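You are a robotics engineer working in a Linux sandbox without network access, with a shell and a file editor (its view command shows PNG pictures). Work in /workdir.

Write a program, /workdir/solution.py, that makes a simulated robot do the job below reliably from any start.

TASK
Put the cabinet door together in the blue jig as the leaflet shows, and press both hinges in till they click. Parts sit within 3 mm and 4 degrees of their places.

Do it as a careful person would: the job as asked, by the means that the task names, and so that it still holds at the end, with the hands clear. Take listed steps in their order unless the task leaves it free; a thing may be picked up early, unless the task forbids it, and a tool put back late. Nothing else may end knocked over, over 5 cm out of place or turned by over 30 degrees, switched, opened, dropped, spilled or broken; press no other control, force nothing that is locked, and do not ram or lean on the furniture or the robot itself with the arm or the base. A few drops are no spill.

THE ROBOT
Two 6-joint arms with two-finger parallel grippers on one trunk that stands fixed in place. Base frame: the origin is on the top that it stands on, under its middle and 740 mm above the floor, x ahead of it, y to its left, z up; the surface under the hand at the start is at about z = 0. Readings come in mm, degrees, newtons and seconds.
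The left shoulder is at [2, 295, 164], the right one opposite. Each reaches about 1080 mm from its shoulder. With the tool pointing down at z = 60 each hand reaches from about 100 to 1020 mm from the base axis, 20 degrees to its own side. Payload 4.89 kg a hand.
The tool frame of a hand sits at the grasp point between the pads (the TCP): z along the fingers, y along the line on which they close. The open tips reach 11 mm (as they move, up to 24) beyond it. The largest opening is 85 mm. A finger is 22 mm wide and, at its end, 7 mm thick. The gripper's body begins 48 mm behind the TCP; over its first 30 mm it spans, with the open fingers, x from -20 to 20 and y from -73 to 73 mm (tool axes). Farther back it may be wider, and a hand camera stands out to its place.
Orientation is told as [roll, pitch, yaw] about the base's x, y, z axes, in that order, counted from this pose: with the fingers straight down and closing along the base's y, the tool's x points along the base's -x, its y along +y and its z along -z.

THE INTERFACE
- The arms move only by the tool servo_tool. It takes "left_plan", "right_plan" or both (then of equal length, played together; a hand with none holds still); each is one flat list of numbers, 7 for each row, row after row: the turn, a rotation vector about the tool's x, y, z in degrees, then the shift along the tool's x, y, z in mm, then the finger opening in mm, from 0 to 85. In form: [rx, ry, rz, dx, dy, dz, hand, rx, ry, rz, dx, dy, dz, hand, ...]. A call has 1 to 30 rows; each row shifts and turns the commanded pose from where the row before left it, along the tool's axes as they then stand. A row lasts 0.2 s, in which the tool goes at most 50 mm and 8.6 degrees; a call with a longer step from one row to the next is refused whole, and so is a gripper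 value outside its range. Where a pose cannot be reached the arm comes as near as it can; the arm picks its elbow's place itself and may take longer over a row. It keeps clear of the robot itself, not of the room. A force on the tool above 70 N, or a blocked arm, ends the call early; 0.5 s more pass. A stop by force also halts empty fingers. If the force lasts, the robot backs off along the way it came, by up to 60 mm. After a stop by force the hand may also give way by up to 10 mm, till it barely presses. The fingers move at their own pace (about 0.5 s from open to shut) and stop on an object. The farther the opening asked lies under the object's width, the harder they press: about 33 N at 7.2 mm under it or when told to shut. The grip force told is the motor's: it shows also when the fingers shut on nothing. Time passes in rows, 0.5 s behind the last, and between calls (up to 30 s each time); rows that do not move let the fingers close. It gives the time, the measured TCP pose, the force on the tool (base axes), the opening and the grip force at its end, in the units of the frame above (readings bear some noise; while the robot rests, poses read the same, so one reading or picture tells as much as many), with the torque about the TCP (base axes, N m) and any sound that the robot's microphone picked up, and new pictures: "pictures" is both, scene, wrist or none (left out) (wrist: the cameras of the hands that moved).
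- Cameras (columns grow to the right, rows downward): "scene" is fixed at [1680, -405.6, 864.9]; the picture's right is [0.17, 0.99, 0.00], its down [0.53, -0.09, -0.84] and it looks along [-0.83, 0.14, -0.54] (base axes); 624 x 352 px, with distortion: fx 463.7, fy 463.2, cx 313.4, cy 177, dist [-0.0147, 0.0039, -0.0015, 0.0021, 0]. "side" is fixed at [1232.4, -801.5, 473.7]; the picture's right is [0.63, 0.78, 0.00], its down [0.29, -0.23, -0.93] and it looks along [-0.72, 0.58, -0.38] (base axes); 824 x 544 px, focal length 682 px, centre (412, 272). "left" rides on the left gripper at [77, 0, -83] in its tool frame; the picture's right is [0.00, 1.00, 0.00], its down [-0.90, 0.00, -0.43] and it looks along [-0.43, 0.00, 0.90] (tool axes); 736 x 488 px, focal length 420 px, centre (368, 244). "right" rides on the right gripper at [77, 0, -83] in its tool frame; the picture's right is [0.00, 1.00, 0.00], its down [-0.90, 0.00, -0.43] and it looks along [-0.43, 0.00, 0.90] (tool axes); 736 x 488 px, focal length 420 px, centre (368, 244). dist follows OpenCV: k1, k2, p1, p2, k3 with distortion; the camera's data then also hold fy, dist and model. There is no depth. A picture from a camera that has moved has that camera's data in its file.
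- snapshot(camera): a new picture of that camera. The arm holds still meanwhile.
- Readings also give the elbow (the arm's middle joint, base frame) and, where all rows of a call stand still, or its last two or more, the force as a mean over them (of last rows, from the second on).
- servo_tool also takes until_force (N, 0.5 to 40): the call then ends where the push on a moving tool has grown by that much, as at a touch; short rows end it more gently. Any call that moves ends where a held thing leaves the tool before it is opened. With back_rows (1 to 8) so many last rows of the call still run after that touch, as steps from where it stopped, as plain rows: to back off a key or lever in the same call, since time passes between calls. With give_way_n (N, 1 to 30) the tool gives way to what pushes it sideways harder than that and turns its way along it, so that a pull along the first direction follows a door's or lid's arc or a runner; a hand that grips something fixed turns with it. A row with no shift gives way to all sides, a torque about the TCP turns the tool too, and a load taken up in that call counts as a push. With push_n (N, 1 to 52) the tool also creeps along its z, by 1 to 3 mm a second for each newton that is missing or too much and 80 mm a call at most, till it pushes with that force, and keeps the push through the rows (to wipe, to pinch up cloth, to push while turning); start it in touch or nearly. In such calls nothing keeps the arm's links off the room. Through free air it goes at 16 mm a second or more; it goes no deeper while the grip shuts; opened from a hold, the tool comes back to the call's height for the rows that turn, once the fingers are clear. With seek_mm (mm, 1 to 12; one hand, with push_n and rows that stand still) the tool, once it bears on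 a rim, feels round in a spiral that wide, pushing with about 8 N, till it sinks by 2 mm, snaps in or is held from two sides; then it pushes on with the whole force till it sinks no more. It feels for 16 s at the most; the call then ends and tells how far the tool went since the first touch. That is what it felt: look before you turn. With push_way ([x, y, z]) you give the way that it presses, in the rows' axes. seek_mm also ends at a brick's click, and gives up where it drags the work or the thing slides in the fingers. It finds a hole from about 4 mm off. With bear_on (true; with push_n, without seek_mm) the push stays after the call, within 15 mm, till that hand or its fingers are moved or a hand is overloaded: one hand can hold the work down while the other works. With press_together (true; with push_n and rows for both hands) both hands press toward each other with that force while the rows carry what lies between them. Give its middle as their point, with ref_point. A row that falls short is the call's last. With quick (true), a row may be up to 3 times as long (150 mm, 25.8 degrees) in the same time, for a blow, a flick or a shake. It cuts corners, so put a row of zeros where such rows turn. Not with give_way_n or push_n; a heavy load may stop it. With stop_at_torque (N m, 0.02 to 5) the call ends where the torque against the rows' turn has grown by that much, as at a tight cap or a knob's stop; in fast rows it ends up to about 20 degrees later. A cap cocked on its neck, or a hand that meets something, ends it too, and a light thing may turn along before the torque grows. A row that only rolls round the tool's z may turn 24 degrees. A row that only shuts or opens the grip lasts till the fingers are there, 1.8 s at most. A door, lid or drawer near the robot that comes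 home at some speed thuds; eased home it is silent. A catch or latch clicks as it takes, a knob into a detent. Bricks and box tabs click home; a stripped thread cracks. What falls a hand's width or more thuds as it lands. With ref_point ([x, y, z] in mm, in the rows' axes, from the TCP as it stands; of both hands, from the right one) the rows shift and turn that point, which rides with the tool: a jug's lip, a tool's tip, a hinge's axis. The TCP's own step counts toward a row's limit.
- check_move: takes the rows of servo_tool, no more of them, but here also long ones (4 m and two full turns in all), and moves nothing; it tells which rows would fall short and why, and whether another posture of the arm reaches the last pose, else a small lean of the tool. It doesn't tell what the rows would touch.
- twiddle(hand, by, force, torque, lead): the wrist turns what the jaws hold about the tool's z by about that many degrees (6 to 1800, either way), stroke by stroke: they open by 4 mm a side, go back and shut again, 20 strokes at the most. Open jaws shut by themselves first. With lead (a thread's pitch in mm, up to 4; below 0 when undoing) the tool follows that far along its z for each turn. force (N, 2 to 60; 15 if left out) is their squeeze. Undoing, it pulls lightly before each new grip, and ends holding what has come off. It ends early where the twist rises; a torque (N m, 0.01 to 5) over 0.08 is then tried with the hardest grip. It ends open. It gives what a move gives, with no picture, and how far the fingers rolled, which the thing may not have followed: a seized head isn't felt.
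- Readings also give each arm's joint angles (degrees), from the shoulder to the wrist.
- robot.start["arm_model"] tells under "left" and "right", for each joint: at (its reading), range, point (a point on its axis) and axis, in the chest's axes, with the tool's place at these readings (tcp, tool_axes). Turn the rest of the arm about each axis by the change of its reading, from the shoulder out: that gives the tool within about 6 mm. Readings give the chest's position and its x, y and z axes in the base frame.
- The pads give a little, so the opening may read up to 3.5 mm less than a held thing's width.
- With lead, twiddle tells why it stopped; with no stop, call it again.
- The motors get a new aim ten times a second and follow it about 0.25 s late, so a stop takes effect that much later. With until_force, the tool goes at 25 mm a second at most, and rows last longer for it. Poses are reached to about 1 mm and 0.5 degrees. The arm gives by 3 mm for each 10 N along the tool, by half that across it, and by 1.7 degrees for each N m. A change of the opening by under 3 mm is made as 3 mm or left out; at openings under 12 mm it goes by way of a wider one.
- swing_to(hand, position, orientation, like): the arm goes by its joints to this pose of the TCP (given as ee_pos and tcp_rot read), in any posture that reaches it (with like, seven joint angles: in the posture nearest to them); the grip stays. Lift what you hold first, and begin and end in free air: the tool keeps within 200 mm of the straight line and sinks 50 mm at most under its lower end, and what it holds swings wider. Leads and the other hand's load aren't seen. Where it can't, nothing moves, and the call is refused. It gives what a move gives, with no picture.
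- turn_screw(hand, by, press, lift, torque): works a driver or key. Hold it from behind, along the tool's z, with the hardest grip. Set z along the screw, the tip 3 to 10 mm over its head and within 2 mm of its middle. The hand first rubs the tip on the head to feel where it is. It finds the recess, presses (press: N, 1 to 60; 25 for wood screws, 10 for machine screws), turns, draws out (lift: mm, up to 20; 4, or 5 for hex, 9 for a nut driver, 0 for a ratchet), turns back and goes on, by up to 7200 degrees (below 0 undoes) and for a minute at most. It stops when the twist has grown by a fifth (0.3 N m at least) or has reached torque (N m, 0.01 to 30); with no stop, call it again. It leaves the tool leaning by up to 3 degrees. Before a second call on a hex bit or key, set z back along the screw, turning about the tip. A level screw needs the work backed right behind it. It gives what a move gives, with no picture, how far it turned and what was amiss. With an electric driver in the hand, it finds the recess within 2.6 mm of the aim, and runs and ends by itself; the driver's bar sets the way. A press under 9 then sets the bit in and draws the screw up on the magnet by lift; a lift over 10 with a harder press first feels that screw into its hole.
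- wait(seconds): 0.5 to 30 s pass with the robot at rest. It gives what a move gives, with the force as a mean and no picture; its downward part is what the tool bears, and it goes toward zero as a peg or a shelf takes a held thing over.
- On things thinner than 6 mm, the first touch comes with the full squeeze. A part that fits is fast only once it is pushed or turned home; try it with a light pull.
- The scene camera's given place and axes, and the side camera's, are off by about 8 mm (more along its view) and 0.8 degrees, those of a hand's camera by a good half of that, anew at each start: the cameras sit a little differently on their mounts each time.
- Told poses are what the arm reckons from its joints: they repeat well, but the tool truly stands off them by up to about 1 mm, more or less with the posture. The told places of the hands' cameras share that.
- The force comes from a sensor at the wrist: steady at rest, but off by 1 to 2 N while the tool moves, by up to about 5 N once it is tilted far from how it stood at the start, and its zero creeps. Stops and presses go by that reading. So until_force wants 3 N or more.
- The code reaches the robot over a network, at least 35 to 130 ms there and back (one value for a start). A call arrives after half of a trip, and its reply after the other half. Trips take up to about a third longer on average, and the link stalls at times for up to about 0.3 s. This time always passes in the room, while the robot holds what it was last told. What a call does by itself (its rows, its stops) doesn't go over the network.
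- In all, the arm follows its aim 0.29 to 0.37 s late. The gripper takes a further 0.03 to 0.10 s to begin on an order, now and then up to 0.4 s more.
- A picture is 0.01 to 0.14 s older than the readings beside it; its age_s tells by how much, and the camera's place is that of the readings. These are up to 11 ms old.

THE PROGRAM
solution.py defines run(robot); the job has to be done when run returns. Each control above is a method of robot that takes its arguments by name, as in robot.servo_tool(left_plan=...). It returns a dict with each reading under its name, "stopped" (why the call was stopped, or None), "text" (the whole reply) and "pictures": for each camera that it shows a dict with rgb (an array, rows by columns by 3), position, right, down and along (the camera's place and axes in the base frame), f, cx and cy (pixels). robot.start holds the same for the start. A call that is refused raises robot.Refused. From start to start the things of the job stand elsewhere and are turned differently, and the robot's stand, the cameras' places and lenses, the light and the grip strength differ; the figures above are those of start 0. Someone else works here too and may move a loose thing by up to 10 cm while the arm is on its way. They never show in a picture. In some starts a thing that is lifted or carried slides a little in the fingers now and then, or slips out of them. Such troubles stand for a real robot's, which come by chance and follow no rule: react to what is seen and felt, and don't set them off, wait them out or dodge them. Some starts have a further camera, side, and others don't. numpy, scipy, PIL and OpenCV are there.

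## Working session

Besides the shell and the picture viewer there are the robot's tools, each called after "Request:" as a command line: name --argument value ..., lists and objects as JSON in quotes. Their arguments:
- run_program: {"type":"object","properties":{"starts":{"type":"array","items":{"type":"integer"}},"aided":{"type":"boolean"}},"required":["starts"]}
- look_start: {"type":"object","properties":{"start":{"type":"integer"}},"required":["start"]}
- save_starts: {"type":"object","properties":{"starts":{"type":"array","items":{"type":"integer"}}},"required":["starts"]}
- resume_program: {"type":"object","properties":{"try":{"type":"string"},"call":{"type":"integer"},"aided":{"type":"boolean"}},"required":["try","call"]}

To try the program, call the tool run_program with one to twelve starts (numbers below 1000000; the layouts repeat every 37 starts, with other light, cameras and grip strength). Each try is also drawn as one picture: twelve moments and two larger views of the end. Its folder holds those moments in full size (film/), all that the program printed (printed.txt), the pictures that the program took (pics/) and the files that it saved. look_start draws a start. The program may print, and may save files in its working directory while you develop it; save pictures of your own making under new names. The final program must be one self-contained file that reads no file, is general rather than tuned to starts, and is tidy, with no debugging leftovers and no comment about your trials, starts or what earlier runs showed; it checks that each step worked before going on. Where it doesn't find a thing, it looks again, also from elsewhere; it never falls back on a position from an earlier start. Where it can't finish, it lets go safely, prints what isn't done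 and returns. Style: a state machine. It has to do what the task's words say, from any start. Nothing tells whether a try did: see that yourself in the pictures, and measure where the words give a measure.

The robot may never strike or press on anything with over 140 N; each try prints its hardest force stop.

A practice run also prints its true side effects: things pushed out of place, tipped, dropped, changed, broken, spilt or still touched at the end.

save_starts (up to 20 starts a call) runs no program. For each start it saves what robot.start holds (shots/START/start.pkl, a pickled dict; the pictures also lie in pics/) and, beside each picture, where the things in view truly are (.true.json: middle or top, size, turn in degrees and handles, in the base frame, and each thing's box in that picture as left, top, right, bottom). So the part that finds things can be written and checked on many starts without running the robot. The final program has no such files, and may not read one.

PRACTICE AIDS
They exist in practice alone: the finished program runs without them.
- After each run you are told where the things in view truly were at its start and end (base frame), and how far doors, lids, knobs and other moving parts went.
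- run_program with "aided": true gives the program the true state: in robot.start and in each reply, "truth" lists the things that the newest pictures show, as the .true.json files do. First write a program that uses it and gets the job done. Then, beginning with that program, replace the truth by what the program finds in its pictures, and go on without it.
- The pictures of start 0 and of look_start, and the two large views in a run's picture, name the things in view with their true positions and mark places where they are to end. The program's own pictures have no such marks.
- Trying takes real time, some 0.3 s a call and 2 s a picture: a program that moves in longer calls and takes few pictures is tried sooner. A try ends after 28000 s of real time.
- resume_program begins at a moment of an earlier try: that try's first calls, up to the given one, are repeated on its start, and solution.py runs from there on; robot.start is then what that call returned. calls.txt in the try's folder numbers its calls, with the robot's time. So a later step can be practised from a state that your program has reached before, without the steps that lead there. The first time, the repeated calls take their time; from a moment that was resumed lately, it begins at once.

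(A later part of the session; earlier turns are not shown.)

```bash
cd /workdir; awk '/choose panel/{f=1} f' runs/020_start1/printed.txt | cut -c1-150 | head -150
```

```text
choose panel [0.] [  0.  40. 133.]
STATE locate 716.00 336
   panel [294.6  39.8  73.3] x [-1.  0. -0.] up [-0. -0.  1.] sup 0.71 336 cover 0.95
STATE plan 729.80 342
plan right line_up 4.57 29.60 [-0.   0.  24.4] [ 0.  0. -1.] [-1.  0. -0.] [ -1.02  40.35 133.    -0.     0.    -0.03]
STATE take 729.80 342
there panel 0.85 113.60 1.00 [ 0.01 -0.01  0.15  0.13 -0.05  0.04]
there panel 0.51 47.00 1.00 [ 0.    0.02 -1.56 -0.01 -0.47  0.28]
gripped 5.90 [ 0.5 -0.5  0.6] [-0.65  0.31  0.13 -0.23 -0.33  0.  ]
lifted 5.90 [-0.2  0.3 -1. ]
STATE carry 753.30 351
STATE line_up 765.90 354
measured [-1.71  0.15 -8.15  0.21  4.45  0.19] sup 0.64 243 kit 0.86
gate 0 [  0.04 -22.29 149.82  -0.01  -0.1   -0.04]
lead [ -0.1  -20.03 148.23  -0.01  -0.1   -0.04] [0.07 0.21 0.  ] [-0.01  0.   -0.01]
lead [ -0.17 -17.7  146.43  -0.01  -0.1   -0.04] [ 0.28 -0.57  0.4 ] [ 0.08  0.04 -0.  ]
lead [ -0.17 -15.43 144.13  -0.01  -0.1   -0.04] [-0.07 -0.21  0.2 ] [ 0.04 -0.01  0.01]
lead [ -0.45 -13.17 141.83  -0.01  -0.1   -0.04] [ 0.07 -0.21  0.2 ] [0.01 0.03 0.02]
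lead [ -0.1  -11.54 140.03  -0.01  -0.1   -0.04] [ 0.14 -0.42  0.6 ] [0.04 0.03 0.01]
lead [  0.04  -8.85 138.03  -0.01  -0.1   -0.04] [-0.14 -0.42  0.5 ] [ 0.06 -0.01  0.01]
lead [  0.04  -6.59 136.13  -0.01  -0.1    0.06] [-0.21 -0.35  0.8 ] [ 0.03 -0.03 -0.  ]
lead [ -0.24  -4.47 134.33  -0.01  -0.1    0.06] [ 0.35 -0.5   0.4 ] [0.07 0.04 0.01]
lead [ -0.52  -2.06 132.03  -0.01  -0.1    0.06] [0.5  0.07 0.3 ] [-0.01  0.06 -0.01]
lead [ -0.31  -0.44 130.03  -0.01  -0.1   -0.04] [ 0.14 -0.28  0.7 ] [0.03 0.03 0.01]
lead [  0.11   0.98 129.43  -0.01  -0.1   -0.04] [ 0.21 -0.35  0.9 ] [0.04 0.05 0.  ]
measured [-1.96  0.1   4.16  0.13  3.1  -0.06] sup 0.82 351 kit 0.89
gate 1 [  0.18   0.13 128.44   0.32  -0.     0.19]
STATE insert 815.50 381
lead [ -0.37  -0.42 123.14  -0.38   0.09   0.19] [0.   0.28 0.3 ] [-0.03  0.    0.  ]
lead [ -0.3   -0.35 119.64  -0.38   0.09   0.19] [0.35 0.35 0.5 ] [-0.03  0.06  0.  ]
lead [ -0.44  -0.2  116.94  -0.38   0.09   0.19] [ 0.14 -0.42  0.3 ] [0.09 0.02 0.02]
lead [ -0.37  -0.42 114.04  -0.38   0.09   0.19] [-0.57  0.14  0.3 ] [ 0.03 -0.07  0.01]
lead [ -0.16  -0.2  110.94  -0.38   0.09   0.19] [-0.42  0.14  0.4 ] [ 0.01 -0.04 -0.01]
lead [ -0.44  -0.06 107.74  -0.38   0.09   0.19] [-0.14  0.28 -0.1 ] [ 0.03 -0.03 -0.  ]
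lead [-0.59 -0.33 87.74 -0.38  0.09  0.19] [ 0.07  0.5  -0.2 ] [-0.02  0.01 -0.02]
lead [-0.6  -0.04 67.94 -0.38  0.09  0.19] [ 0.14  0.28 -0.2 ] [0.04 0.01 0.01]
lead [-1.46 -0.55 48.64 -0.28  0.09  0.2 ] [ 0.42  0.42 -0.1 ] [ 0.05 -0.04 -0.03]
lead [-1.32 -0.31 29.04 -0.38  0.09  0.19] [-0.07  0.35  0.1 ] [ 0.03 -0.01 -0.02]
lead [-1.26 -0.33 11.74 -0.28  0.09  0.2 ] [0.35 0.64 0.5 ] [ 0.06 -0.01 -0.06]
lead [-1.17 -0.37  9.15 -0.38  0.19  0.19] [0.35 0.35 0.5 ] [ 0.04  0.06 -0.03]
lead [-1.34 -0.91  5.44 -0.18  0.09  0.22] [0.64 1.48 0.  ] [ 0.05 -0.05 -0.03]
lead [-1.31 -0.61  2.74 -0.28  0.19  0.2 ] [-0.21  0.78  0.4 ] [ 0.08 -0.04 -0.03]
lead [-1.27 -0.51  0.34 -0.38  0.09  0.19] [0.21 0.49 2.2 ] [ 0.02 -0.01 -0.03]
lead [-1.27 -0.51  0.34 -0.38  0.09  0.19] [0.99 0.99 6.8 ] [ 0.04 -0.01 -0.03]
measured [ 9.49 -0.44 -5.33  0.07 -1.4  -0.02] sup 0.72 95 kit 0.80
seated [ 8.47 -0.04 -5.   -0.3  -1.3   0.22]
again the panel does not go home
STATE line_up 870.30 408
measured [ -8.53  -0.31 -12.9    0.14   1.49  -0.26] sup 0.71 231 kit 0.91
gate 0 [  1.   -21.74 150.4    0.14  -0.21  -0.08]
lead [  0.92 -19.83 148.5    0.14  -0.21  -0.08] [ 0.28 -0.42  0.4 ] [0.06 0.05 0.02]
lead [  0.36 -17.71 146.2    0.14  -0.21  -0.08] [-0.14 -0.14  0.6 ] [ 0.02 -0.01  0.01]
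lead [ -0.06 -15.45 144.31   0.14  -0.21  -0.08] [ 0.28 -0.14  0.7 ] [0.02 0.05 0.01]
lead [ -0.14 -13.11 141.91   0.14  -0.21  -0.08] [ 0.49 -0.78  0.7 ] [0.11 0.08 0.03]
lead [  0.78 -11.06 140.01   0.14  -0.21  -0.08] [ 0.07 -0.5   0.6 ] [0.07 0.03 0.03]
lead [  0.71  -8.87 137.91   0.14  -0.21  -0.08] [ 0.21 -0.21  0.6 ] [0.03 0.03 0.02]
lead [  0.08  -6.96 136.11   0.14  -0.21  -0.08] [ 0.64 -0.5   0.9 ] [0.08 0.11 0.04]
lead [  0.08  -4.84 133.81   0.14  -0.21  -0.08] [ 0.14 -0.28  0.8 ] [0.03 0.04 0.03]
lead [ -0.13  -2.36 131.31   0.14  -0.21  -0.08] [ 0.   -0.28  0.7 ] [ 0.05 -0.01  0.01]
lead [ -0.84  -0.38 129.61   0.14  -0.21  -0.08] [ 0.85 -0.43  0.9 ] [0.08 0.13 0.01]
measured [-0.87  0.71 18.97 -0.29 -0.29  0.22] sup 0.80 334 kit 0.86
gate 1 [ -0.73   0.32 128.57   0.04   0.19   0.16]
STATE insert 916.10 433
lead [  0.19  -0.45 122.77   0.04   0.19   0.16] [-0.14 -0.42  0.3 ] [ 0.09 -0.01  0.01]
lead [  0.54  -0.66 119.87   0.04   0.19   0.16] [ 0.14 -0.28  0.1 ] [ 0.06  0.03 -0.  ]
lead [  0.33  -0.59 116.17   0.04   0.19   0.16] [-0.   -0.71  0.2 ] [ 0.11 -0.01  0.02]
lead [  0.33  -0.73 113.57   0.04   0.19   0.16] [-0.07 -0.35 -0.1 ] [ 0.07 -0.04  0.01]
lead [  0.61  -0.45 110.97   0.04   0.19   0.16] [-0.   -0.42 -0.4 ] [ 0.07 -0.03  0.02]
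lead [  0.68  -0.23 107.27   0.04   0.19   0.16] [0.07 0.07 0.2 ] [0. 0. 0.]
lead [-0.11 -0.01 87.87  0.04  0.19  0.16] [-0.21 -0.35 -0.3 ] [ 0.04 -0.06  0.02]
lead [ 0.31 -0.15 67.37  0.04  0.19  0.16] [-0.57  0.    0.  ] [-0.  -0.1 -0. ]
lead [-0.34 -0.35 48.37  0.04  0.19  0.16] [-0.21  0.07  0.5 ] [ 0.04 -0.04  0.02]
lead [-0.28 -0.56 28.27  0.04  0.19  0.16] [-0.64 -0.21  0.5 ] [ 0.06 -0.09  0.02]
lead [-0.64 -0.9  11.97  0.04  0.19  0.16] [-0.28 -0.14  0.6 ] [ 0.11 -0.04 -0.01]
lead [-0.64 -0.62  9.47  0.04  0.19  0.16] [-0.71  0.14  0.6 ] [ 0.04 -0.08 -0.  ]
lead [-0.71 -0.27  5.97  0.04  0.19  0.16] [-0.14  0.    0.  ] [ 0.04 -0.03 -0.03]
lead [-0.5  -0.34  3.07  0.04  0.19  0.16] [-0.64  0.21  0.4 ] [ 0.01 -0.06 -0.02]
lead [-0.71 -0.4   1.17  0.04 -0.11  0.16] [-0.71  0.14  4.1 ] [ 0.07 -0.21 -0.01]
lead [-0.69 -0.33  1.27  0.04 -0.01  0.16] [-0.71 -0.14  1.6 ] [ 0.06 -0.21 -0.01]
lead [-0.69 -0.33  1.17  0.04 -0.01  0.16] [-0.35  0.07  4.1 ] [ 0.07 -0.21 -0.03]
lead [-0.69 -0.33  1.17  0.04 -0.01  0.16] [-0.56 -0.    1.7 ] [ 0.01 -0.18 -0.02]
lead [-0.76 -0.55  1.17  0.04 -0.01  0.16] [0.29 0.56 8.9 ] [ 0.13 -0.24 -0.03]
measured [14.11 -0.13 -1.84  0.   -0.34 -0.16] sup 0.90 130 kit 0.75
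seated [13.33 -0.01 -0.67  0.05 -0.35  0.1 ]
again the panel does not go home
STATE line_up 974.20 462
measured [-15.01   0.44   0.88  -0.16   0.14   0.03] sup 0.89 212 kit 0.92
gate 0 [ -0.58 -22.05 150.41   0.38  -0.11   0.01]
lead [ -0.37 -20.71 148.71   0.38  -0.11   0.01] [-0.28 -0.14  0.  ] [-0.01 -0.02 -0.  ]
lead [  0.27 -17.95 146.11   0.38  -0.11   0.01] [ 0.28 -0.   -0.2 ] [0.01 0.03 0.  ]
lead [  0.05 -15.75 144.41   0.38  -0.11   0.01] [-0.35  0.07 -0.4 ] [-0.01 -0.06 -0.01]
lead [ -0.37 -13.35 142.61   0.38  -0.11   0.01] [ 0.14 -0.14 -0.1 ] [-0.    0.01 -0.02]
lead [  0.05 -11.51 140.71   0.38  -0.11   0.01] [-0.64 -0.49 -0.2 ] [ 0.08 -0.1   0.01]
lead [ -0.09  -9.11 138.31   0.38  -0.11   0.01] [-0.21  0.21  0.2 ] [-0.03 -0.01 -0.01]
lead [  0.41  -6.63 136.62   0.38  -0.11   0.01] [ 0.21 -0.49 -0.2 ] [0.08 0.02 0.01]
lead [  0.13  -4.79 134.12   0.38  -0.11   0.01] [-0.28  0.    0.3 ] [-0.01 -0.04 -0.01]
lead [  0.05  -2.46 132.12   0.38  -0.11   0.01] [-0.07 -0.21 -0.3 ] [ 0.04 -0.01 -0.  ]
lead [ -0.23  -0.33 130.22   0.38  -0.11   0.01] [-0.21 -0.21 -0.5 ] [ 0.03 -0.04 -0.  ]
lead [  0.27   0.73 129.42   0.38  -0.11   0.01] [ 0.14 -0.28 -0.5 ] [ 0.03  0.03 -0.02]
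measured [0.53 0.38 0.21 0.74 0.03 0.04] sup 0.88 329 kit 0.89
gate 1 [ -0.08  -0.67 129.02  -0.27   0.11   0.13]
STATE insert 1021.60 486
lead [  0.05  -0.73 122.52   0.03  -0.28   0.17] [-0.28  0.57 -0.2 ] [-0.07 -0.04 -0.03]
lead [  0.19  -0.59 119.62   0.03  -0.28   0.17] [-0.42  0.42  0.3 ] [-0.04 -0.04 -0.01]
lead [  0.33  -0.58 116.52   0.03  -0.28   0.17] [-0.21 -0.21  0.2 ] [ 0.02 -0.02 -0.01]
lead [  0.48  -0.52 115.12   0.03   0.12   0.17] [1.35 0.07 3.6 ] [ 0.01  0.24 -0.02]
lead [  0.39  -0.51 115.32   0.03   0.02   0.17] [0.   0.14 1.6 ] [ 0.02  0.19 -0.02]
lead [  0.97  -0.59 113.02   0.03   0.12   0.17] [ 1.27 -0.    3.9 ] [ 0.03  0.21 -0.02]
lead [  1.38  -0.66 111.42   0.03   0.02   0.17] [ 1.98 -0.    4.4 ] [ 0.04  0.15 -0.02]
lead [  2.04  -0.65 109.32   0.03  -0.18   0.17] [ 5.52 -0.01  6.2 ] [ 0.05  0.11 -0.02]
lead [  3.05  -0.63 106.42  -0.07  -0.08   0.25] [5.73 0.21 6.2 ] [-0.03  0.1  -0.01]
lead [ 2.2   0.04 84.52  0.13 -0.38  0.18] [0.21 0.35 0.1 ] [-0.   -0.06 -0.03]
lead [ 2.48 -0.23 64.62  0.13 -0.38  0.18] [0.85 0.85 1.1 ] [-0.05 -0.02 -0.02]
lead [ 3.8  -0.37 45.62  0.13 -0.78  0.18] [ 5.73 -0.07  2.7 ] [ 0.13 -0.3  -0.02]
lead [ 3.87 -0.53 45.62  0.23 -0.78  0.1 ] [2.48 0.64 0.3 ] [ 0.11 -0.27 -0.03]
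measured [-0.66 -0.17  1.    0.17  6.93 -0.12] sup 0.89 159 kit 0.85
seated [ 3.08 -0.42 46.61  0.36  6.15  0.02]
again the panel does not go home
STATE line_up 1063.20 508
measured [-0.12  0.22 -0.08 -0.11  0.01  0.11] sup 0.90 221 kit 0.90
gate 0 [ -1.28 -21.97 150.01  -0.21   0.35   0.02]
lead [ -0.22 -19.78 148.21  -0.21   0.35   0.02] [-0.28 -0.42 -0.2 ] [ 0.06 -0.02  0.02]
lead [ -0.15 -17.59 146.31  -0.21   0.35   0.02] [-0.28 -0.71 -0.8 ] [ 0.08 -0.06  0.03]
lead [ -0.64 -15.39 144.71  -0.21   0.35   0.02] [-0.42 -0.42 -0.3 ] [ 0.06 -0.06  0.03]
lead [ -0.71 -13.06 141.81  -0.21   0.35   0.02] [ 0.14 -0.28 -0.4 ] [ 0.04 -0.    0.03]
lead [ -0.36 -11.57 140.21  -0.21   0.35   0.02] [-0.07 -0.49 -0.  ] [ 0.07 -0.01  0.04]
lead [ -0.64  -9.45 137.81  -0.21   0.35   0.02] [-0.14 -0.14  0.4 ] [ 0.01 -0.01  0.02]
lead [ -0.    -6.55 135.61  -0.21   0.35   0.02] [-0.   -0.14 -0.1 ] [-0.01 -0.01  0.03]
lead [ -0.15  -4.29 134.01  -0.21   0.35   0.02] [-0.21 -0.64 -0.3 ] [ 0.08 -0.05  0.03]
lead [  0.35  -2.66 132.02  -0.21   0.35   0.02] [-0.21 -0.35 -0.1 ] [ 0.04 -0.04  0.02]
lead [ -0.22  -0.4  129.62  -0.21   0.35   0.02] [-0.   -0.57 -0.  ] [ 0.08 -0.    0.03]
measured [-0.03 -0.18  0.45 -0.14  0.09  0.16] sup 0.80 338 kit 0.87
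gate 1 [ -0.14  -0.16 129.18  -0.05   0.05  -0.13]
STATE insert 1100.20 530
lead [  0.76  -0.7  121.5    0.24  -0.35   0.35] [0.14 0.57 0.1 ] [-0.08 -0.01  0.02]
lead [  0.83  -1.06 119.1    0.24  -0.35   0.35] [ 0.14  0.   -0.3 ] [ 0.01 -0.01  0.01]
lead [  0.73  -0.96 116.39   0.14  -0.15   0.42] [ 0.57 -0.14  2.  ] [0.01 0.15 0.02]
lead [  0.92  -1.38 114.58   0.14   0.05   0.42] [1.35 0.35 4.  ] [-0.06  0.15  0.02]
lead [  0.56  -0.75 111.08   0.14   0.05   0.42] [1.63 0.35 4.2 ] [-0.08  0.21  0.04]
lead [  0.52  -0.84 111.29   0.24  -0.15   0.45] [0.21 0.07 1.9 ] [-0.02  0.15  0.05]
lead [  0.96  -0.53 109.09   0.14  -0.05   0.52] [ 2.12 -0.71  4.2 ] [-0.04  0.21  0.1 ]
lead [  1.6   -0.74 107.69   0.14  -0.05   0.52] [ 1.35 -0.21  4.  ] [-0.06  0.17  0.06]
lead [ 1.94 -0.86 90.26  0.03  0.85  0.5 ] [ 6.16  0.49 11.4 ] [-0.11  0.63  0.05]
lead [ 1.94 -1.1  90.26  0.12  0.85  0.42] [2.41 0.28 9.3 ] [-0.08  0.63  0.03]
measured [-1.36  0.09  1.8  -0.14 14.64 -0.1 ] sup 0.91 191 kit 0.83
seated [ 1.09 -0.21 92.08 -0.4  15.48  0.13]
again the panel does not go home
STATE line_up 1132.60 549
measured [-0.19 -0.05  0.21  0.31  0.15  0.08] sup 0.97 202 kit 0.86
line_up: the panel has slid too far in the fingers
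```

```bash
cd /workdir; ls -l --time-style=full-iso runs/020_start*/printed.txt runs/020_start*/s000_survey.pkl runs/020_start*/film.png | awk '{print $7,$9}'; for s in 1 0 2 8; do echo $s $(ls runs/020_start$s/pics/*.png | wc -l); done; grep -vE "^(lead|STATE|   [a-z])" runs/020_start2/printed.txt | cut -c1-150 | head -130
```

```text
00:00:00.000000000 runs/020_start0/film.png
06:55:01.269715101 runs/020_start0/printed.txt
00:00:00.000000000 runs/020_start1/film.png
06:52:00.365723225 runs/020_start1/printed.txt
00:00:00.000000000 runs/020_start2/film.png
07:26:04.929631406 runs/020_start2/printed.txt
00:00:00.000000000 runs/020_start8/film.png
06:23:41.205799532 runs/020_start8/printed.txt
1 109
0 126
2 269
8 33
kit [ 463.68 -187.09    0.55   -0.03   -0.04  135.02] 0.84 [array([ 5.23,  1.74, -0.94, -0.59, -0.17, -0.26]), array([-2.06,  4.27,  1.39,  0.45, -0.2
bores [-65.4  -15.76 -38.87  42.79]
choose plain stile [0.] [ 0.  40.  52.5]
plan right line_up 4.30 43.00 [-0.    0.   29.79] [ 0.  0. -1.] [-1.  0. -0.] [-0.  40.  52.5 -0.   0.  -0. ]
there plain stile 0.97 213.33 1.00 [ 0.    0.15  1.18  0.11 -0.07 -0.01]
there plain stile 0.93 141.67 1.00 [-0.    0.18  1.07 -0.22  0.03  0.05]
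gripped 18.80 [0.2 0.2 0.3] [-0.11  0.17 -0.06  0.16  0.18 -0.07]
lifted 18.80 [ 0.7  0.  -1.5]
measured [-0.98 -0.11  1.45 -0.23  0.12  0.08] sup 0.95 382 kit 0.90
gate 0 [  0.25 -24.62 127.86  -0.13   0.04  -0.01]
measured [ 0.25 -0.08 -0.33 -0.09  0.04  0.03] sup 0.92 471 kit 0.83
gate 1 [ -0.36  -3.68 106.44  -0.23  -0.02   0.02]
measured [-0.61 -0.04 -0.52  0.18  0.17 -0.09] sup 0.92 695 kit 0.87
gate 2 [ 0.12 -0.26 33.21 -0.15 -0.16  0.03]
measured [ 0.09 -0.22 -0.16 -0.18  0.16  0.19] sup 0.92 343 kit 0.82
seated [ 0.62  0.38  2.65  0.07 -0.1   0.13]
again the plain stile does not go home
measured [-0.2  -0.02 -0.06 -0.2   0.17 -0.1 ] sup 0.87 354 kit 0.86
gate 0 [  0.17 -23.75 128.17  -0.23   0.37   0.03]
measured [-0.03  0.12  0.09  0.02  0.07  0.04] sup 0.94 385 kit 0.88
gate 1 [  0.26  -2.87 107.26  -0.01  -0.06   0.07]
measured [ 0.09  0.09  0.01  0.2   0.04 -0.08] sup 0.95 754 kit 0.87
gate 2 [-0.22 -0.17 32.68 -0.21 -0.12  0.09]
measured [ 0.26 -0.27 -0.27 -0.12  0.07  0.  ] sup 0.79 396 kit 0.73
seated [ 0.51 -0.26 -0.09 -0.03  0.16  0.1 ]
released [ 0.35 -0.21  0.15  0.04  0.06 -0.01] 0.82
choose rail [6.54 6.65 6.49 6.56] [121.6  40.  134. ]
plan right line_up 3.70 81.00 [  0.    13.98 -18.  ] [ 0. -1.  0.] [ 0. -0. -1.] [121.6   39.77 134.   180.    -0.     0.  ]
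there rail 0.74 308.53 0.99 [-0.04  1.03 -0.24  0.53  0.07 -0.03]
there rail 0.82 232.11 0.99 [ 0.1   0.93 -0.27  0.43  0.05  0.01]
gripped 56.80 [ 0.4 -0.3  0.2] [-0.25  0.54 -0.44 -0.12 -0.11 -0.01]
lifted 56.80 [ 0.1  0.  -0.7]
measured [-0.39  1.34 -0.68  0.5  -0.    0.19] sup 0.89 505 kit 0.88
gate 0 [-29.76 -10.32  39.7    0.05  -0.08   0.01]
measured [ 0.17 -0.26  0.18 -0.08  0.07 -0.03] sup 0.85 667 kit 0.84
gate 1 [-1.64 -0.24 13.13 -0.02 -0.16  0.05]
measured [ 0.08 -0.13  0.   -0.03 -0.04 -0.04] sup 0.84 465 kit 0.82
seated [-0.85 -0.36  0.33 -0.05  0.09  0.08]
released [-0.77 -0.31  0.47  0.13  0.09  0.19] 0.82
choose rail [0.] [-121.6   40.   134. ]
plan right line_up 2.08 73.00 [  0.   -18.82 -31.04] [0.   0.97 0.26] [ 0.    0.26 -0.97] [-121.6    39.73  134.     -0.   -180.     -0.  ]
there rail 0.81 280.22 0.95 [-0.1  -0.34 -0.49 -0.11 -0.07 -0.21]
there rail 0.77 271.95 0.91 [-0.16 -0.43 -0.54 -0.18 -0.08 -0.24]
gripped 57.20 [-0.4  1.   1.4] [ 0.24  0.16  0.57 -0.15  0.11  0.  ]
lifted 57.20 [-0.4  0.7  0.3]
measured [ 0.76 -0.7  -0.97 -0.19  0.02 -0.31] sup 0.80 597 kit 0.84
gate 0 [29.73 -9.62 39.73  0.02 -0.06 -0.15]
measured [ 0.07  0.19  0.03 -0.06  0.04 -0.13] sup 0.91 825 kit 0.87
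gate 1 [ 2.13 -0.64 12.57 -0.02 -0.04 -0.12]
measured [-0.15 -0.03  0.09 -0.03  0.04 -0.06] sup 0.83 618 kit 0.91
seated [-0.17  0.16  0.52  0.12  0.15  0.52]
released [-0.23  0.1   0.61  0.15  0.06  0.45] 0.84
choose panel [0.] [  0.  40. 133.]
plan right line_up 4.57 29.60 [-0.   0.  24.4] [ 0.  0. -1.] [-1.  0. -0.] [ -0.38  39.53 133.    -0.     0.    -0.11]
there panel 0.80 80.00 1.00 [ 0.   -0.63  0.07  0.24  0.24  0.27]
there panel 0.55 34.00 0.67 [ 0.   -0.28 -0.01  0.11 -0.01  0.06]
gripped 6.10 [ 0.3 -0.3  0.6] [ 0.04  0.03 -0.07 -0.06 -0.02  0.26]
lifted 6.10 [-0.1  0.2 -1.2]
measured [-6.71 -0.35 -0.9   0.23  7.58 -0.12] sup 0.95 188 kit 0.89
gate 0 [ -0.47 -22.22 149.51  -0.01  -0.31  -0.03]
measured [-0.17  0.18 -0.22 -0.16  0.01  0.1 ] sup 0.89 310 kit 0.82
gate 1 [ -0.48   0.   128.72   0.33  -0.09  -0.2 ]
measured [-0.13 -0.25 -0.1   0.02 -0.09 -0.12] sup 0.96 141 kit 0.79
seated [ -0.3   -0.4  115.85  -0.55   0.12   0.16]
again the panel does not go home
measured [ 0.39  0.29  0.44  0.19  0.01 -0.02] sup 0.98 182 kit 0.89
gate 0 [ -0.09 -22.33 150.07  -0.06   0.12   0.02]
measured [ 0.02  0.08 -0.18 -0.37 -0.06  0.01] sup 0.92 309 kit 0.81
gate 1 [ -0.19   0.14 128.32   0.07   0.27   0.02]
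measured [ 1.01  0.04 -0.03  0.61 -8.34  0.11] sup 0.89 116 kit 0.74
seated [-4.29 -0.27 29.09  0.54 -7.97  0.12]
again the panel does not go home
measured [-0.17 -0.76  0.87 -0.55  0.97 -0.14] sup 0.93 196 kit 0.90
gate 0 [  0.12 -22.01 149.78  -0.05   0.1    0.08]
measured [-0.15  0.47 -1.02  0.2  -0.09  0.13] sup 0.94 311 kit 0.86
gate 1 [ -0.01  -0.09 128.97   0.05   0.     0.12]
measured [ 0.42 -0.25 -0.35  0.32 -3.67 -0.05] sup 0.89 172 kit 0.83
seated [  0.31  -0.48 118.28   0.31  -4.07   0.11]
again the panel does not go home
measured [ 0.02  0.29  0.07 -0.19 -0.02  0.1 ] sup 0.94 134 kit 0.87
gate 0 [ -0.04 -21.54 149.86   0.09   0.21  -0.11]
measured [-0.6  -0.16 -0.35 -0.02 -0.02 -0.04] sup 0.94 343 kit 0.75
gate 1 [ -0.38  -0.38 128.43   0.07   0.19   0.28]
measured [-0.1  -0.08  0.08  0.03 -1.76 -0.09] sup 0.88 198 kit 0.81
seated [ -0.19  -1.11 120.92  -0.38  -2.17   0.18]
again the panel does not go home
measured [ 0.39  0.13 -0.29  0.04  0.07  0.14] sup 0.91 197 kit 0.80
gate 0 [  0.16 -21.77 149.71   0.04  -0.19  -0.19]
measured [ 0.01 -0.06  0.33 -0.13  0.03  0.01] sup 0.94 311 kit 0.83
gate 1 [  0.28  -0.03 129.39   0.31   0.04  -0.11]
measured [ 0.03  0.13 -0.    0.14 -0.58 -0.13] sup 0.98 150 kit 0.81
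seated [ -0.39   0.32 123.67   0.26  -0.64   0.27]
again the panel does not go home
insert: the panel does not go home
measured [ 0.06  0.01 -0.3  -0.64  0.01  0.17] sup 0.92 169 kit 0.76
gate 0 [-0.42 -0.44 49.69  0.31 -0.13 -0.22]
measured [-0.35  0.36 -0.16  0.38 -0.07  0.01] sup 0.94 278 kit 0.77
gate 1 [ 0.44 -0.18 26.78 -0.    0.1  -0.04]
measured [ 0.32 -0.43 -0.23 -0.75  0.03 -0.08] sup 0.83 181 kit 0.77
seated [ 1.3   0.32  0.13 -1.05  0.04  0.02]
released [ 1.14  0.08 -0.58 -0.73  0.03 -0.09] 0.71
kit [ 463.45 -187.35    0.65   -0.04   -0.26  134.99] 0.83 [array([ 3.59,  3.69, -0.66, -0.32, -0.01, -0.33]), array([-2.47,  5.14,  1.55,  0.6 , -0.1
there rail 0.53 1718.64 0.88 [-0.8  -0.68 -0.07 -0.75  0.27  0.25]
there plain stile 0.90 1066.37 0.98 [-0.08  0.11 -0.09  0.18  0.   -0.02]
choose rail [-10.5    8.82   8.82 -10.5 ] [121.6  40.  134. ]
plan right line_up 4.20 43.00 [-8.    0.   36.29] [ 0.  0. -1.] [-1.  0. -0.] [121.6   41.03 134.    -0.     0.     0.  ]
there rail 0.68 215.99 1.00 [ 0.61 -0.32  0.45  0.05  0.03 -0.13]
there rail 0.88 215.09 1.00 [ 0.73 -0.45  0.71 -0.06  0.03  0.02]
gripped 18.80 [-0.5 -0.5  0. ] [ 0.06 -0.19 -0.27 -0.05 -0.38 -0.  ]
lifted 18.80 [ 0.  -0.4 -0.8]
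measured [-0.29 -1.5   1.01  0.56 -0.09 -0.16] sup 0.88 504 kit 0.79
gate 0 [-29.74 -10.01  39.66  -0.2   -0.06   0.04]
measured [ 0.1  -0.42 -0.94 -0.07 -0.04  0.2 ] sup 0.85 732 kit 0.74
gate 1 [-2.22 -0.07 13.19  0.14  0.1  -0.26]
measured [ 0.3   0.   -0.02 -0.07  0.01  0.11] sup 0.82 444 kit 0.67
seated [ 0.68 -0.17 -0.09  0.07 -0.19  0.15]
released [ 0.65 -0.42 -0.08  0.37 -0.1   0.12] 0.85
choose rail [0.] [-121.6   40.   134. ]
plan right line_up 4.20 43.00 [-8.    0.   36.29] [ 0.  0. -1.] [-1.  0. -0.] [-121.6    38.79  134.      0.      0.    180.  ]
there rail 0.94 216.05 1.00 [ 0.18 -1.62  0.88  0.21 -0.07  0.  ]
there rail 0.82 202.38 1.00 [ 0.18 -1.62  0.79  0.23  0.26  0.07]
gripped 18.80 [-1.  -1.4  0.8] [ 0.81 -0.38  0.17 -0.03 -0.09  0.16]
lifted 18.80 [-0.2 -0.3 -0.2]
measured [ 0.27  0.32  1.58  0.11 -0.2   2.38] sup 0.68 495 kit 0.85
gate 0 [ 29.86 -10.35  39.98  -0.28   0.08  -0.06]
measured [ 1.68 -0.41 -1.1  -0.25  0.46 -2.84] sup 0.86 870 kit 0.85
gate 1 [ 1.63 -0.26 13.1  -0.13  0.01 -0.29]
measured [-0.06 -0.36 -0.19 -0.04  0.14  0.17] sup 0.79 476 kit 0.82
seated [-0.52  0.17  0.5   0.01 -0.24  0.27]
released [-0.63  0.05  0.49  0.07 -0.02  0.23] 0.80ls: cannot access 'runs/020_start*/s000_survey.pkl': No such file or directory
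```

```bash
cd /workdir; awk '/choose panel/{f=1} f' runs/020_start2/printed.txt | awk '/STATE insert/{g=1} /^again/{print; g=0} g' | cut -c1-120 | head -120
```

```text
STATE insert 686.10 328
lead [ -0.33  -0.2  122.74  -0.37   0.21   0.3 ] [-0.   -0.14  0.2 ] [ 0.01  0.01 -0.01]
lead [ -0.4   -0.13 119.54  -0.37   0.21   0.3 ] [-0.14  0.28  0.2 ] [-0.03  0.   -0.  ]
lead [ -0.55  -0.13 116.74  -0.37   0.21   0.3 ] [0.14 0.14 0.4 ] [-0.01  0.03  0.02]
lead [ -0.47  -0.38 115.95  -0.47   0.21   0.29] [0.35 0.21 6.8 ] [ 0.01 -0.05  0.01]
lead [ -0.62  -0.99 115.95  -0.57   0.21   0.28] [ 0.85  0.56 13.7 ] [ 0.01 -0.13  0.01]
lead [ -0.48  -0.95 115.95  -0.47   0.21   0.29] [-1.13  0.56 11.  ] [-0.   -0.14  0.03]
lead [ -0.83  -0.64 115.95  -0.57   0.21   0.28] [ 1.48  0.34 13.6 ] [-0.01 -0.1   0.01]
lead [ -0.47  -0.71 115.95  -0.57   0.21   0.28] [-0.57  0.13 13.5 ] [ 0.03 -0.11  0.03]
measured [-0.13 -0.25 -0.1   0.02 -0.09 -0.12] sup 0.96 141 kit 0.79
seated [ -0.3   -0.4  115.85  -0.55   0.12   0.16]
again the panel does not go home
STATE insert 756.00 369
lead [ -0.01  -0.13 122.38  -0.23  -0.43  -0.02] [0.49 0.07 0.6 ] [-0.01  0.08  0.  ]
lead [ -0.    -0.55 118.98  -0.23  -0.43  -0.02] [ 0.49 -0.07  0.4 ] [0.02 0.06 0.  ]
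lead [  0.56  -0.55 116.28  -0.23  -0.43  -0.02] [ 0.14 -0.    0.3 ] [ 0.01  0.01 -0.01]
lead [  0.11  -0.62 114.16  -0.23  -0.83  -0.02] [-0.64  0.21  3.7 ] [-0.01 -0.21 -0.02]
lead [  0.2   -0.62 114.36  -0.23  -0.73  -0.02] [ 0.28 -0.14  1.7 ] [ 0.04 -0.15 -0.02]
lead [ -0.6   -0.62 112.66  -0.23  -0.83  -0.02] [-1.91 -0.21  4.3 ] [ 0.02 -0.18 -0.  ]
lead [ -1.    -0.83 109.76  -0.23  -0.73  -0.02] [-3.11  0.14  5.6 ] [ 0.01 -0.23 -0.  ]
lead [ -1.54  -0.66 108.67  -0.33  -0.63  -0.04] [-4.17  0.35  6.2 ] [-0.04 -0.16 -0.03]
lead [-1.41 -0.25 86.58 -0.23 -0.43 -0.02] [-0.    0.28  0.6 ] [0.   0.04 0.01]
lead [-1.41 -0.19 66.58 -0.13 -0.43 -0.01] [-0.35  0.64  0.6 ] [-0.04  0.02  0.  ]
lead [-3.1  -0.6  48.19 -0.13 -0.13 -0.01] [-6.08  0.71  4.7 ] [0.09 0.19 0.04]
lead [-5.31 -0.5  29.62 -0.23  0.37  0.08] [-9.76  0.57  4.3 ] [0.06 0.4  0.04]
lead [-5.31 -0.45 29.12 -0.13  0.37  0.09] [-7.5   0.71  2.1 ] [0.05 0.4  0.03]
measured [ 1.01  0.04 -0.03  0.61 -8.34  0.11] sup 0.89 116 kit 0.74
seated [-4.29 -0.27 29.09  0.54 -7.97  0.12]
again the panel does not go home
STATE insert 847.20 414
lead [  0.94  -1.05 123.73  -0.05  -0.4    0.12] [-1.2   0.21  4.1 ] [-0.01 -0.25  0.02]
lead [  1.04  -1.   123.94   0.05  -0.3    0.12] [-0.07  0.07  1.6 ] [-0.   -0.18  0.01]
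lead [  0.8   -1.05 122.43  -0.05  -0.4    0.12] [-1.77 -0.07  4.2 ] [ 0.04 -0.24  0.02]
lead [  0.62  -0.9  120.44  -0.05  -0.3    0.12] [-2.26 -0.    4.5 ] [-0.01 -0.23 -0.  ]
lead [  0.53  -0.86 120.56   0.05  -0.1    0.12] [-0.85 -0.28  1.5 ] [ 0.04 -0.08  0.01]
lead [ -0.05  -0.9  118.63  -0.05  -0.4    0.12] [-1.91  0.35  4.5 ] [-0.02 -0.21  0.02]
measured [ 0.42 -0.25 -0.35  0.32 -3.67 -0.05] sup 0.89 172 kit 0.83
seated [  0.31  -0.48 118.28   0.31  -4.07   0.11]
again the panel does not go home
STATE insert 916.90 454
lead [  1.15  -1.69 123.55  -0.33  -0.41   0.31] [-0.57  0.42  3.8 ] [-0.03 -0.18 -0.  ]
lead [  0.52  -1.94 121.75  -0.43  -0.41   0.31] [-2.05  0.49  5.  ] [-0.04 -0.26  0.02]
lead [  0.7   -1.94 121.53  -0.43  -0.51   0.31] [-1.41  0.56  4.8 ] [-0.03 -0.3   0.02]
lead [  0.63  -2.16 120.73  -0.43  -0.51   0.31] [-1.27  0.42  5.  ] [ 0.01 -0.3   0.02]
lead [  0.24  -0.95 120.85  -0.43  -0.41   0.31] [0.21 0.07 2.1 ] [-0.03 -0.23 -0.  ]
measured [-0.1  -0.08  0.08  0.03 -1.76 -0.09] sup 0.88 198 kit 0.81
seated [ -0.19  -1.11 120.92  -0.38  -2.17   0.18]
again the panel does not go home
STATE insert 980.20 491
lead [ -0.37   0.32 124.04   0.11  -0.26   0.3 ] [-0.85 -0.    3.2 ] [-0.04 -0.37 -0.02]
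lead [ -0.24   0.39 124.37   0.11  -0.06   0.3 ] [-0.28 -0.14  1.8 ] [-0.01 -0.28 -0.01]
lead [ -0.48   0.25 123.56   0.11  -0.16   0.3 ] [-1.41 -0.    3.7 ] [-0.   -0.34 -0.02]
lead [ -0.38   0.24 123.67   0.11  -0.06   0.4 ] [-0.14 -0.28  1.5 ] [ 0.02 -0.23 -0.02]
measured [ 0.03  0.13 -0.    0.14 -0.58 -0.13] sup 0.98 150 kit 0.81
seated [ -0.39   0.32 123.67   0.26  -0.64   0.27]
again the panel does not go home
STATE insert 1048.80 529
lead [ 0.48 -0.13 20.56  0.1   0.   -0.05] [0.35 1.06 0.7 ] [-0.08  0.    0.03]
lead [ 0.4   0.11 17.61 -0.1  -0.3   0.17] [0.21 1.63 0.4 ] [ 0.07 -0.    0.1 ]
lead [ 0.4   0.5  14.11 -0.2  -0.3   0.09] [0.21 1.06 0.2 ] [-0.    0.03  0.06]
lead [ 0.54  0.79 11.51 -0.2  -0.3   0.09] [-0.07  0.92  0.1 ] [-0.01 -0.01  0.03]
lead [ 0.83  0.22  8.51 -0.2  -0.3   0.09] [0.28 1.27 0.5 ] [-0.03 -0.03  0.06]
lead [ 0.68  0.46  5.11 -0.3  -0.29  0.1 ] [0.14 0.71 0.6 ] [ 0.01 -0.01  0.05]
lead [ 0.69  0.61  2.51 -0.3  -0.29  0.1 ] [0.21 0.78 0.8 ] [-0.04  0.04  0.05]
lead [ 0.98  0.75  0.36 -0.3   0.01  0.1 ] [1.27 0.56 3.3 ] [-0.05  0.18  0.06]
measured [ 0.32 -0.43 -0.23 -0.75  0.03 -0.08] sup 0.83 181 kit 0.77
seated [ 1.3   0.32  0.13 -1.05  0.04  0.02]
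STATE release 1074.20 544
released [ 1.14  0.08 -0.58 -0.73  0.03 -0.09] 0.71
STATE choose 1085.40 549
STATE survey 1085.40 549
kit [ 463.45 -187.35    0.65   -0.04   -0.26  134.99] 0.83 [array([ 3.59,  3.69, -0.66, -0.32, -0.01, -0.33]), array([-2
there rail 0.53 1718.64 0.88 [-0.8  -0.68 -0.07 -0.75  0.27  0.25]
there plain stile 0.90 1066.37 0.98 [-0.08  0.11 -0.09  0.18  0.   -0.02]
   panel [296.   41.3  73.9] x [ 1. -0.  0.] up [ 0.   -0.03  1.  ] sup 0.92 1002 cover 0
   plain stile [ 0.6 40.3 52.3] x [1.   0.01 0.  ] up [0.   0.01 1.  ] sup 0.94 1001 cover 0
   bored stile [   0.  -125.    40.1] x [ 1. -0.  0.] up [0.   0.01 1.  ] sup 0.98 720 cover 0
   rail [113.9  40.2 134.3] x [ 1.    0.01 -0.  ] up [-0.    0.01  1.  ] sup 0.86 1641 cover 0
   rail [-117.7   38.6  134.3] x [-1.   -0.01 -0.  ] up [-0. -0.  1.] sup 0.81 1532 cover 0
   hinge [ 235.1 -110.1   26.3] x [-0.    1.    0.01] up [0.01 0.01 1.  ] sup 0.93 1265 cover 0
   hinge [ 414.2 -113.9   22.8] x [ 0.91  0.13 -0.4 ] up [-0.4   0.06  0.91] sup 0.90 1058 cover 0
STATE choose 1152.60 579
choose rail [-10.5    8.82   8.82 -10.5 ] [121.6  40.  134. ]
STATE locate 1152.60 579
   rail [114.   40.4 133.6] x [ 1.    0.01 -0.  ] up [-0.    0.01  1.  ] sup 0.76 692 cover 0.94
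STATE plan 1183.10 583
plan right line_up 4.20 43.00 [-8.    0.   36.29] [ 0.  0. -1.] [-1.  0. -0.] [121.6   41.03 134.    -0.     0.     0.  
STATE take 1183.10 583
there rail 0.68 215.99 1.00 [ 0.61 -0.32  0.45  0.05  0.03 -0.13]
there rail 0.88 215.09 1.00 [ 0.73 -0.45  0.71 -0.06  0.03  0.02]
gripped 18.80 [-0.5 -0.5  0. ] [ 0.06 -0.19 -0.27 -0.05 -0.38 -0.  ]
lifted 18.80 [ 0.  -0.4 -0.8]
STATE carry 1207.10 594
STATE line_up 1208.80 595
measured [-0.29 -1.5   1.01  0.56 -0.09 -0.16] sup 0.88 504 kit 0.79
gate 0 [-29.74 -10.01  39.66  -0.2   -0.06   0.04]
lead [-27.62  -9.3   38.36  -0.2   -0.06   0.04] [ 0.07 -0.49 -0.2 ] [ 0.06 -0.    0.01]
lead [-25.78  -8.44  35.76  -0.2   -0.06   0.04] [ 0.14 -0.14 -0.3 ] [0.01 0.01 0.  ]
lead [-23.24  -7.3   34.16  -0.2   -0.06   0.04] [-0.07 -0.07 -0.4 ] [ 0.01 -0.03 -0.01]
lead [-21.4   -6.45  31.76  -0.2   -0.06   0.04] [-0.   -0.14 -0.3 ] [ 0.01  0.   -0.  ]
lead [-18.93  -6.65  29.76  -0.2   -0.06   0.04] [-0.21  0.21 -0.3 ] [-0.04 -0.01 -0.01]
lead [-16.38  -5.37  27.96  -0.2   -0.06   0.04] [-0.07 -0.21 -0.3 ] [ 0.01  0.01 -0.01]
lead [-10.24  -2.88  21.96  -0.2   -0.06   0.04] [ 0.35  0.07 -0.3 ] [-0.04  0.04  0.  ]
lead [-7.48 -2.23 19.56 -0.2  -0.06  0.04] [ 0.21  0.07 -0.7 ] [-0.03  0.03 -0.01]
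lead [-5.78 -1.8  17.36 -0.2  -0.06  0.04] [-0.28 -0.    0.  ] [-0.02 -0.04 -0.01]
lead [-3.74 -0.59 15.97 -0.2  -0.06  0.04] [ 0.21 -0.35 -0.6 ] [0.04 0.01 0.  ]
lead [-1.48  0.11 14.07 -0.2  -0.06 -0.06] [-0.07 -1.63 -0.21] [ 0.04  0.03 -0.05]
measured [ 0.1  -0.42 -0.94 -0.07 -0.04  0.2 ] sup 0.85 732 kit 0.74
gate 1 [-2.22 -0.07 13.19  0.14  0.1  -0.26]
STATE insert 1251.90 619
lead [ 0.16 -0.27  6.65 -0.06 -0.3   0.04] [-0.   0.  -0.2] [ 0.11 -0.02  0.01]
lead [ 0.3   0.02  3.75 -0.06 -0.3   0.04] [ 0.57  0.57 -0.4 ] [ 0.08 -0.01  0.04]
lead [ 0.51 -0.18  0.45 -0.06 -0.3   0.04] [-0.    0.57 -0.1 ] [ 0.06 -0.02  0.03]
lead [ 0.58  0.1  -0.05  0.04 -0.3   0.04] [0.21 0.49 2.4 ] [ 0.14 -0.03  0.02]
lead [ 0.37 -0.12 -0.07  0.14 -0.2   0.04] [0.43 1.39 6.3 ] [ 0.24 -0.    0.02]
measured [ 0.3   0.   -0.02 -0.07  0.01  0.11] sup 0.82 444 kit 0.67
seated [ 0.68 -0.17 -0.09  0.07 -0.19  0.15]
STATE release 1270.50 632
released [ 0.65 -0.42 -0.08  0.37 -0.1   0.12] 0.85
STATE choose 1284.80 638
```

```bash
cd /workdir; ls runs/020_start2/*.jpg | head -40; awk '/STATE insert/{g=1} /^again/{print; exit} g' runs/020_start2/printed.txt | cut -c1-120
```

```text
runs/020_start2/d01_survey.jpg
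runs/020_start2/d02_locate.jpg
runs/020_start2/d03_measure.jpg
runs/020_start2/d04_measure.jpg
runs/020_start2/d05_measure.jpg
runs/020_start2/d06_measure.jpg
runs/020_start2/d07_measure.jpg
runs/020_start2/d08_measure.jpg
runs/020_start2/d09_measure.jpg
runs/020_start2/d10_measure.jpg
runs/020_start2/d11_released.jpg
runs/020_start2/d12_locate.jpg
runs/020_start2/d13_measure.jpg
runs/020_start2/d14_measure.jpg
runs/020_start2/d15_measure.jpg
runs/020_start2/d16_released.jpg
runs/020_start2/d17_locate.jpg
runs/020_start2/d18_measure.jpg
runs/020_start2/d19_measure.jpg
runs/020_start2/d20_measure.jpg
runs/020_start2/d21_released.jpg
runs/020_start2/d22_locate.jpg
runs/020_start2/d23_there.jpg
runs/020_start2/d24_measure.jpg
runs/020_start2/d25_measure.jpg
runs/020_start2/d26_measure.jpg
runs/020_start2/d27_measure.jpg
runs/020_start2/d28_measure.jpg
runs/020_start2/d29_measure.jpg
runs/020_start2/d30_measure.jpg
runs/020_start2/d31_measure.jpg
runs/020_start2/d32_measure.jpg
runs/020_start2/d33_measure.jpg
runs/020_start2/d34_measure.jpg
runs/020_start2/d35_measure.jpg
runs/020_start2/d36_measure.jpg
runs/020_start2/d37_measure.jpg
runs/020_start2/d38_measure.jpg
runs/020_start2/d39_measure.jpg
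runs/020_start2/d40_measure.jpg
STATE insert 203.00 82
lead [ 0.17  0.28 25.81  0.35 -0.26 -0.06] [ 1.98  1.41 -0.1 ] [ 0.07 -0.2  -0.02]
lead [ 0.1   0.45 23.31  0.25 -0.26 -0.06] [-0.57  0.57  1.2 ] [-0.02 -0.16  0.02]
lead [ 0.24  0.45 20.01  0.25 -0.26 -0.06] [-0.78  0.07  1.3 ] [ 0.01 -0.22  0.01]
lead [ 0.4   0.52 20.31  0.25 -0.16 -0.06] [-0.99 -0.28 -0.4 ] [-0.04 -0.19  0.01]
lead [ 0.24  0.31 18.41  0.25 -0.26 -0.06] [-0.99  0.14  1.4 ] [-0.01 -0.17  0.01]
lead [ 0.17  0.52 15.81  0.25 -0.26 -0.06] [-1.06 -0.07  1.3 ] [-0.   -0.21 -0.  ]
lead [ 0.24  0.45 14.01  0.25 -0.26 -0.06] [-0.92  0.07  1.  ] [-0.08 -0.13 -0.01]
lead [ 0.24  0.45 10.91  0.25 -0.26 -0.06] [-0.64  0.21  1.7 ] [-0.05 -0.19 -0.01]
lead [ 0.24  0.74  8.21  0.25 -0.26 -0.06] [-0.42  0.57  1.1 ] [-0.02 -0.21 -0.02]
lead [ 0.35  0.81  8.61  0.25 -0.06 -0.06] [-0.07  0.21 -0.8 ] [-0.04 -0.1  -0.02]
lead [ 0.33  0.6   5.41  0.25 -0.16 -0.06] [-0.85  0.57  1.  ] [-0.03 -0.18 -0.  ]
lead [ 0.53  0.6   2.81  0.25 -0.26 -0.06] [-1.2   0.49  1.3 ] [-0.01 -0.28 -0.01]
measured [ 0.09 -0.22 -0.16 -0.18  0.16  0.19] sup 0.92 343 kit 0.82
seated [ 0.62  0.38  2.65  0.07 -0.1   0.13]
again the plain stile does not go home
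```

```bash
cd /workdir; ls -l --time-style=full-iso runs/020_start1/*.jpg | awk '{print $9}' | xargs -n1 basename | tr '\n' ' '
```

```text
d01_survey.jpg d02_locate.jpg d03_measure.jpg d04_measure.jpg d05_measure.jpg d06_measure.jpg d07_measure.jpg d08_measure.jpg d09_measure.jpg d10_measure.jpg d11_released.jpg d12_locate.jpg d13_measure.jpg d14_measure.jpg d15_measure.jpg d16_released.jpg d17_locate.jpg d18_measure.jpg d19_measure.jpg d20_measure.jpg d21_released.jpg d22_locate.jpg d23_measure.jpg d24_measure.jpg d25_measure.jpg d26_released.jpg d27_locate.jpg d28_there.jpg d29_measure.jpg d30_measure.jpg d31_measure.jpg d32_measure.jpg d33_measure.jpg d34_measure.jpg d35_measure.jpg d36_measure.jpg d37_measure.jpg d38_measure.jpg d39_measure.jpg d40_measure.jpg d41_measure.jpg 
```

```bash
cd /workdir; python - <<'E'
import cv2,numpy as np
ims=[cv2.imread(f'runs/020_start1/d{i}_measure.jpg')[:,:1472] for i in (29,32,34)]
cv2.imwrite('pics/z.png',np.vstack(ims))
E
```

```text
(no output)
```

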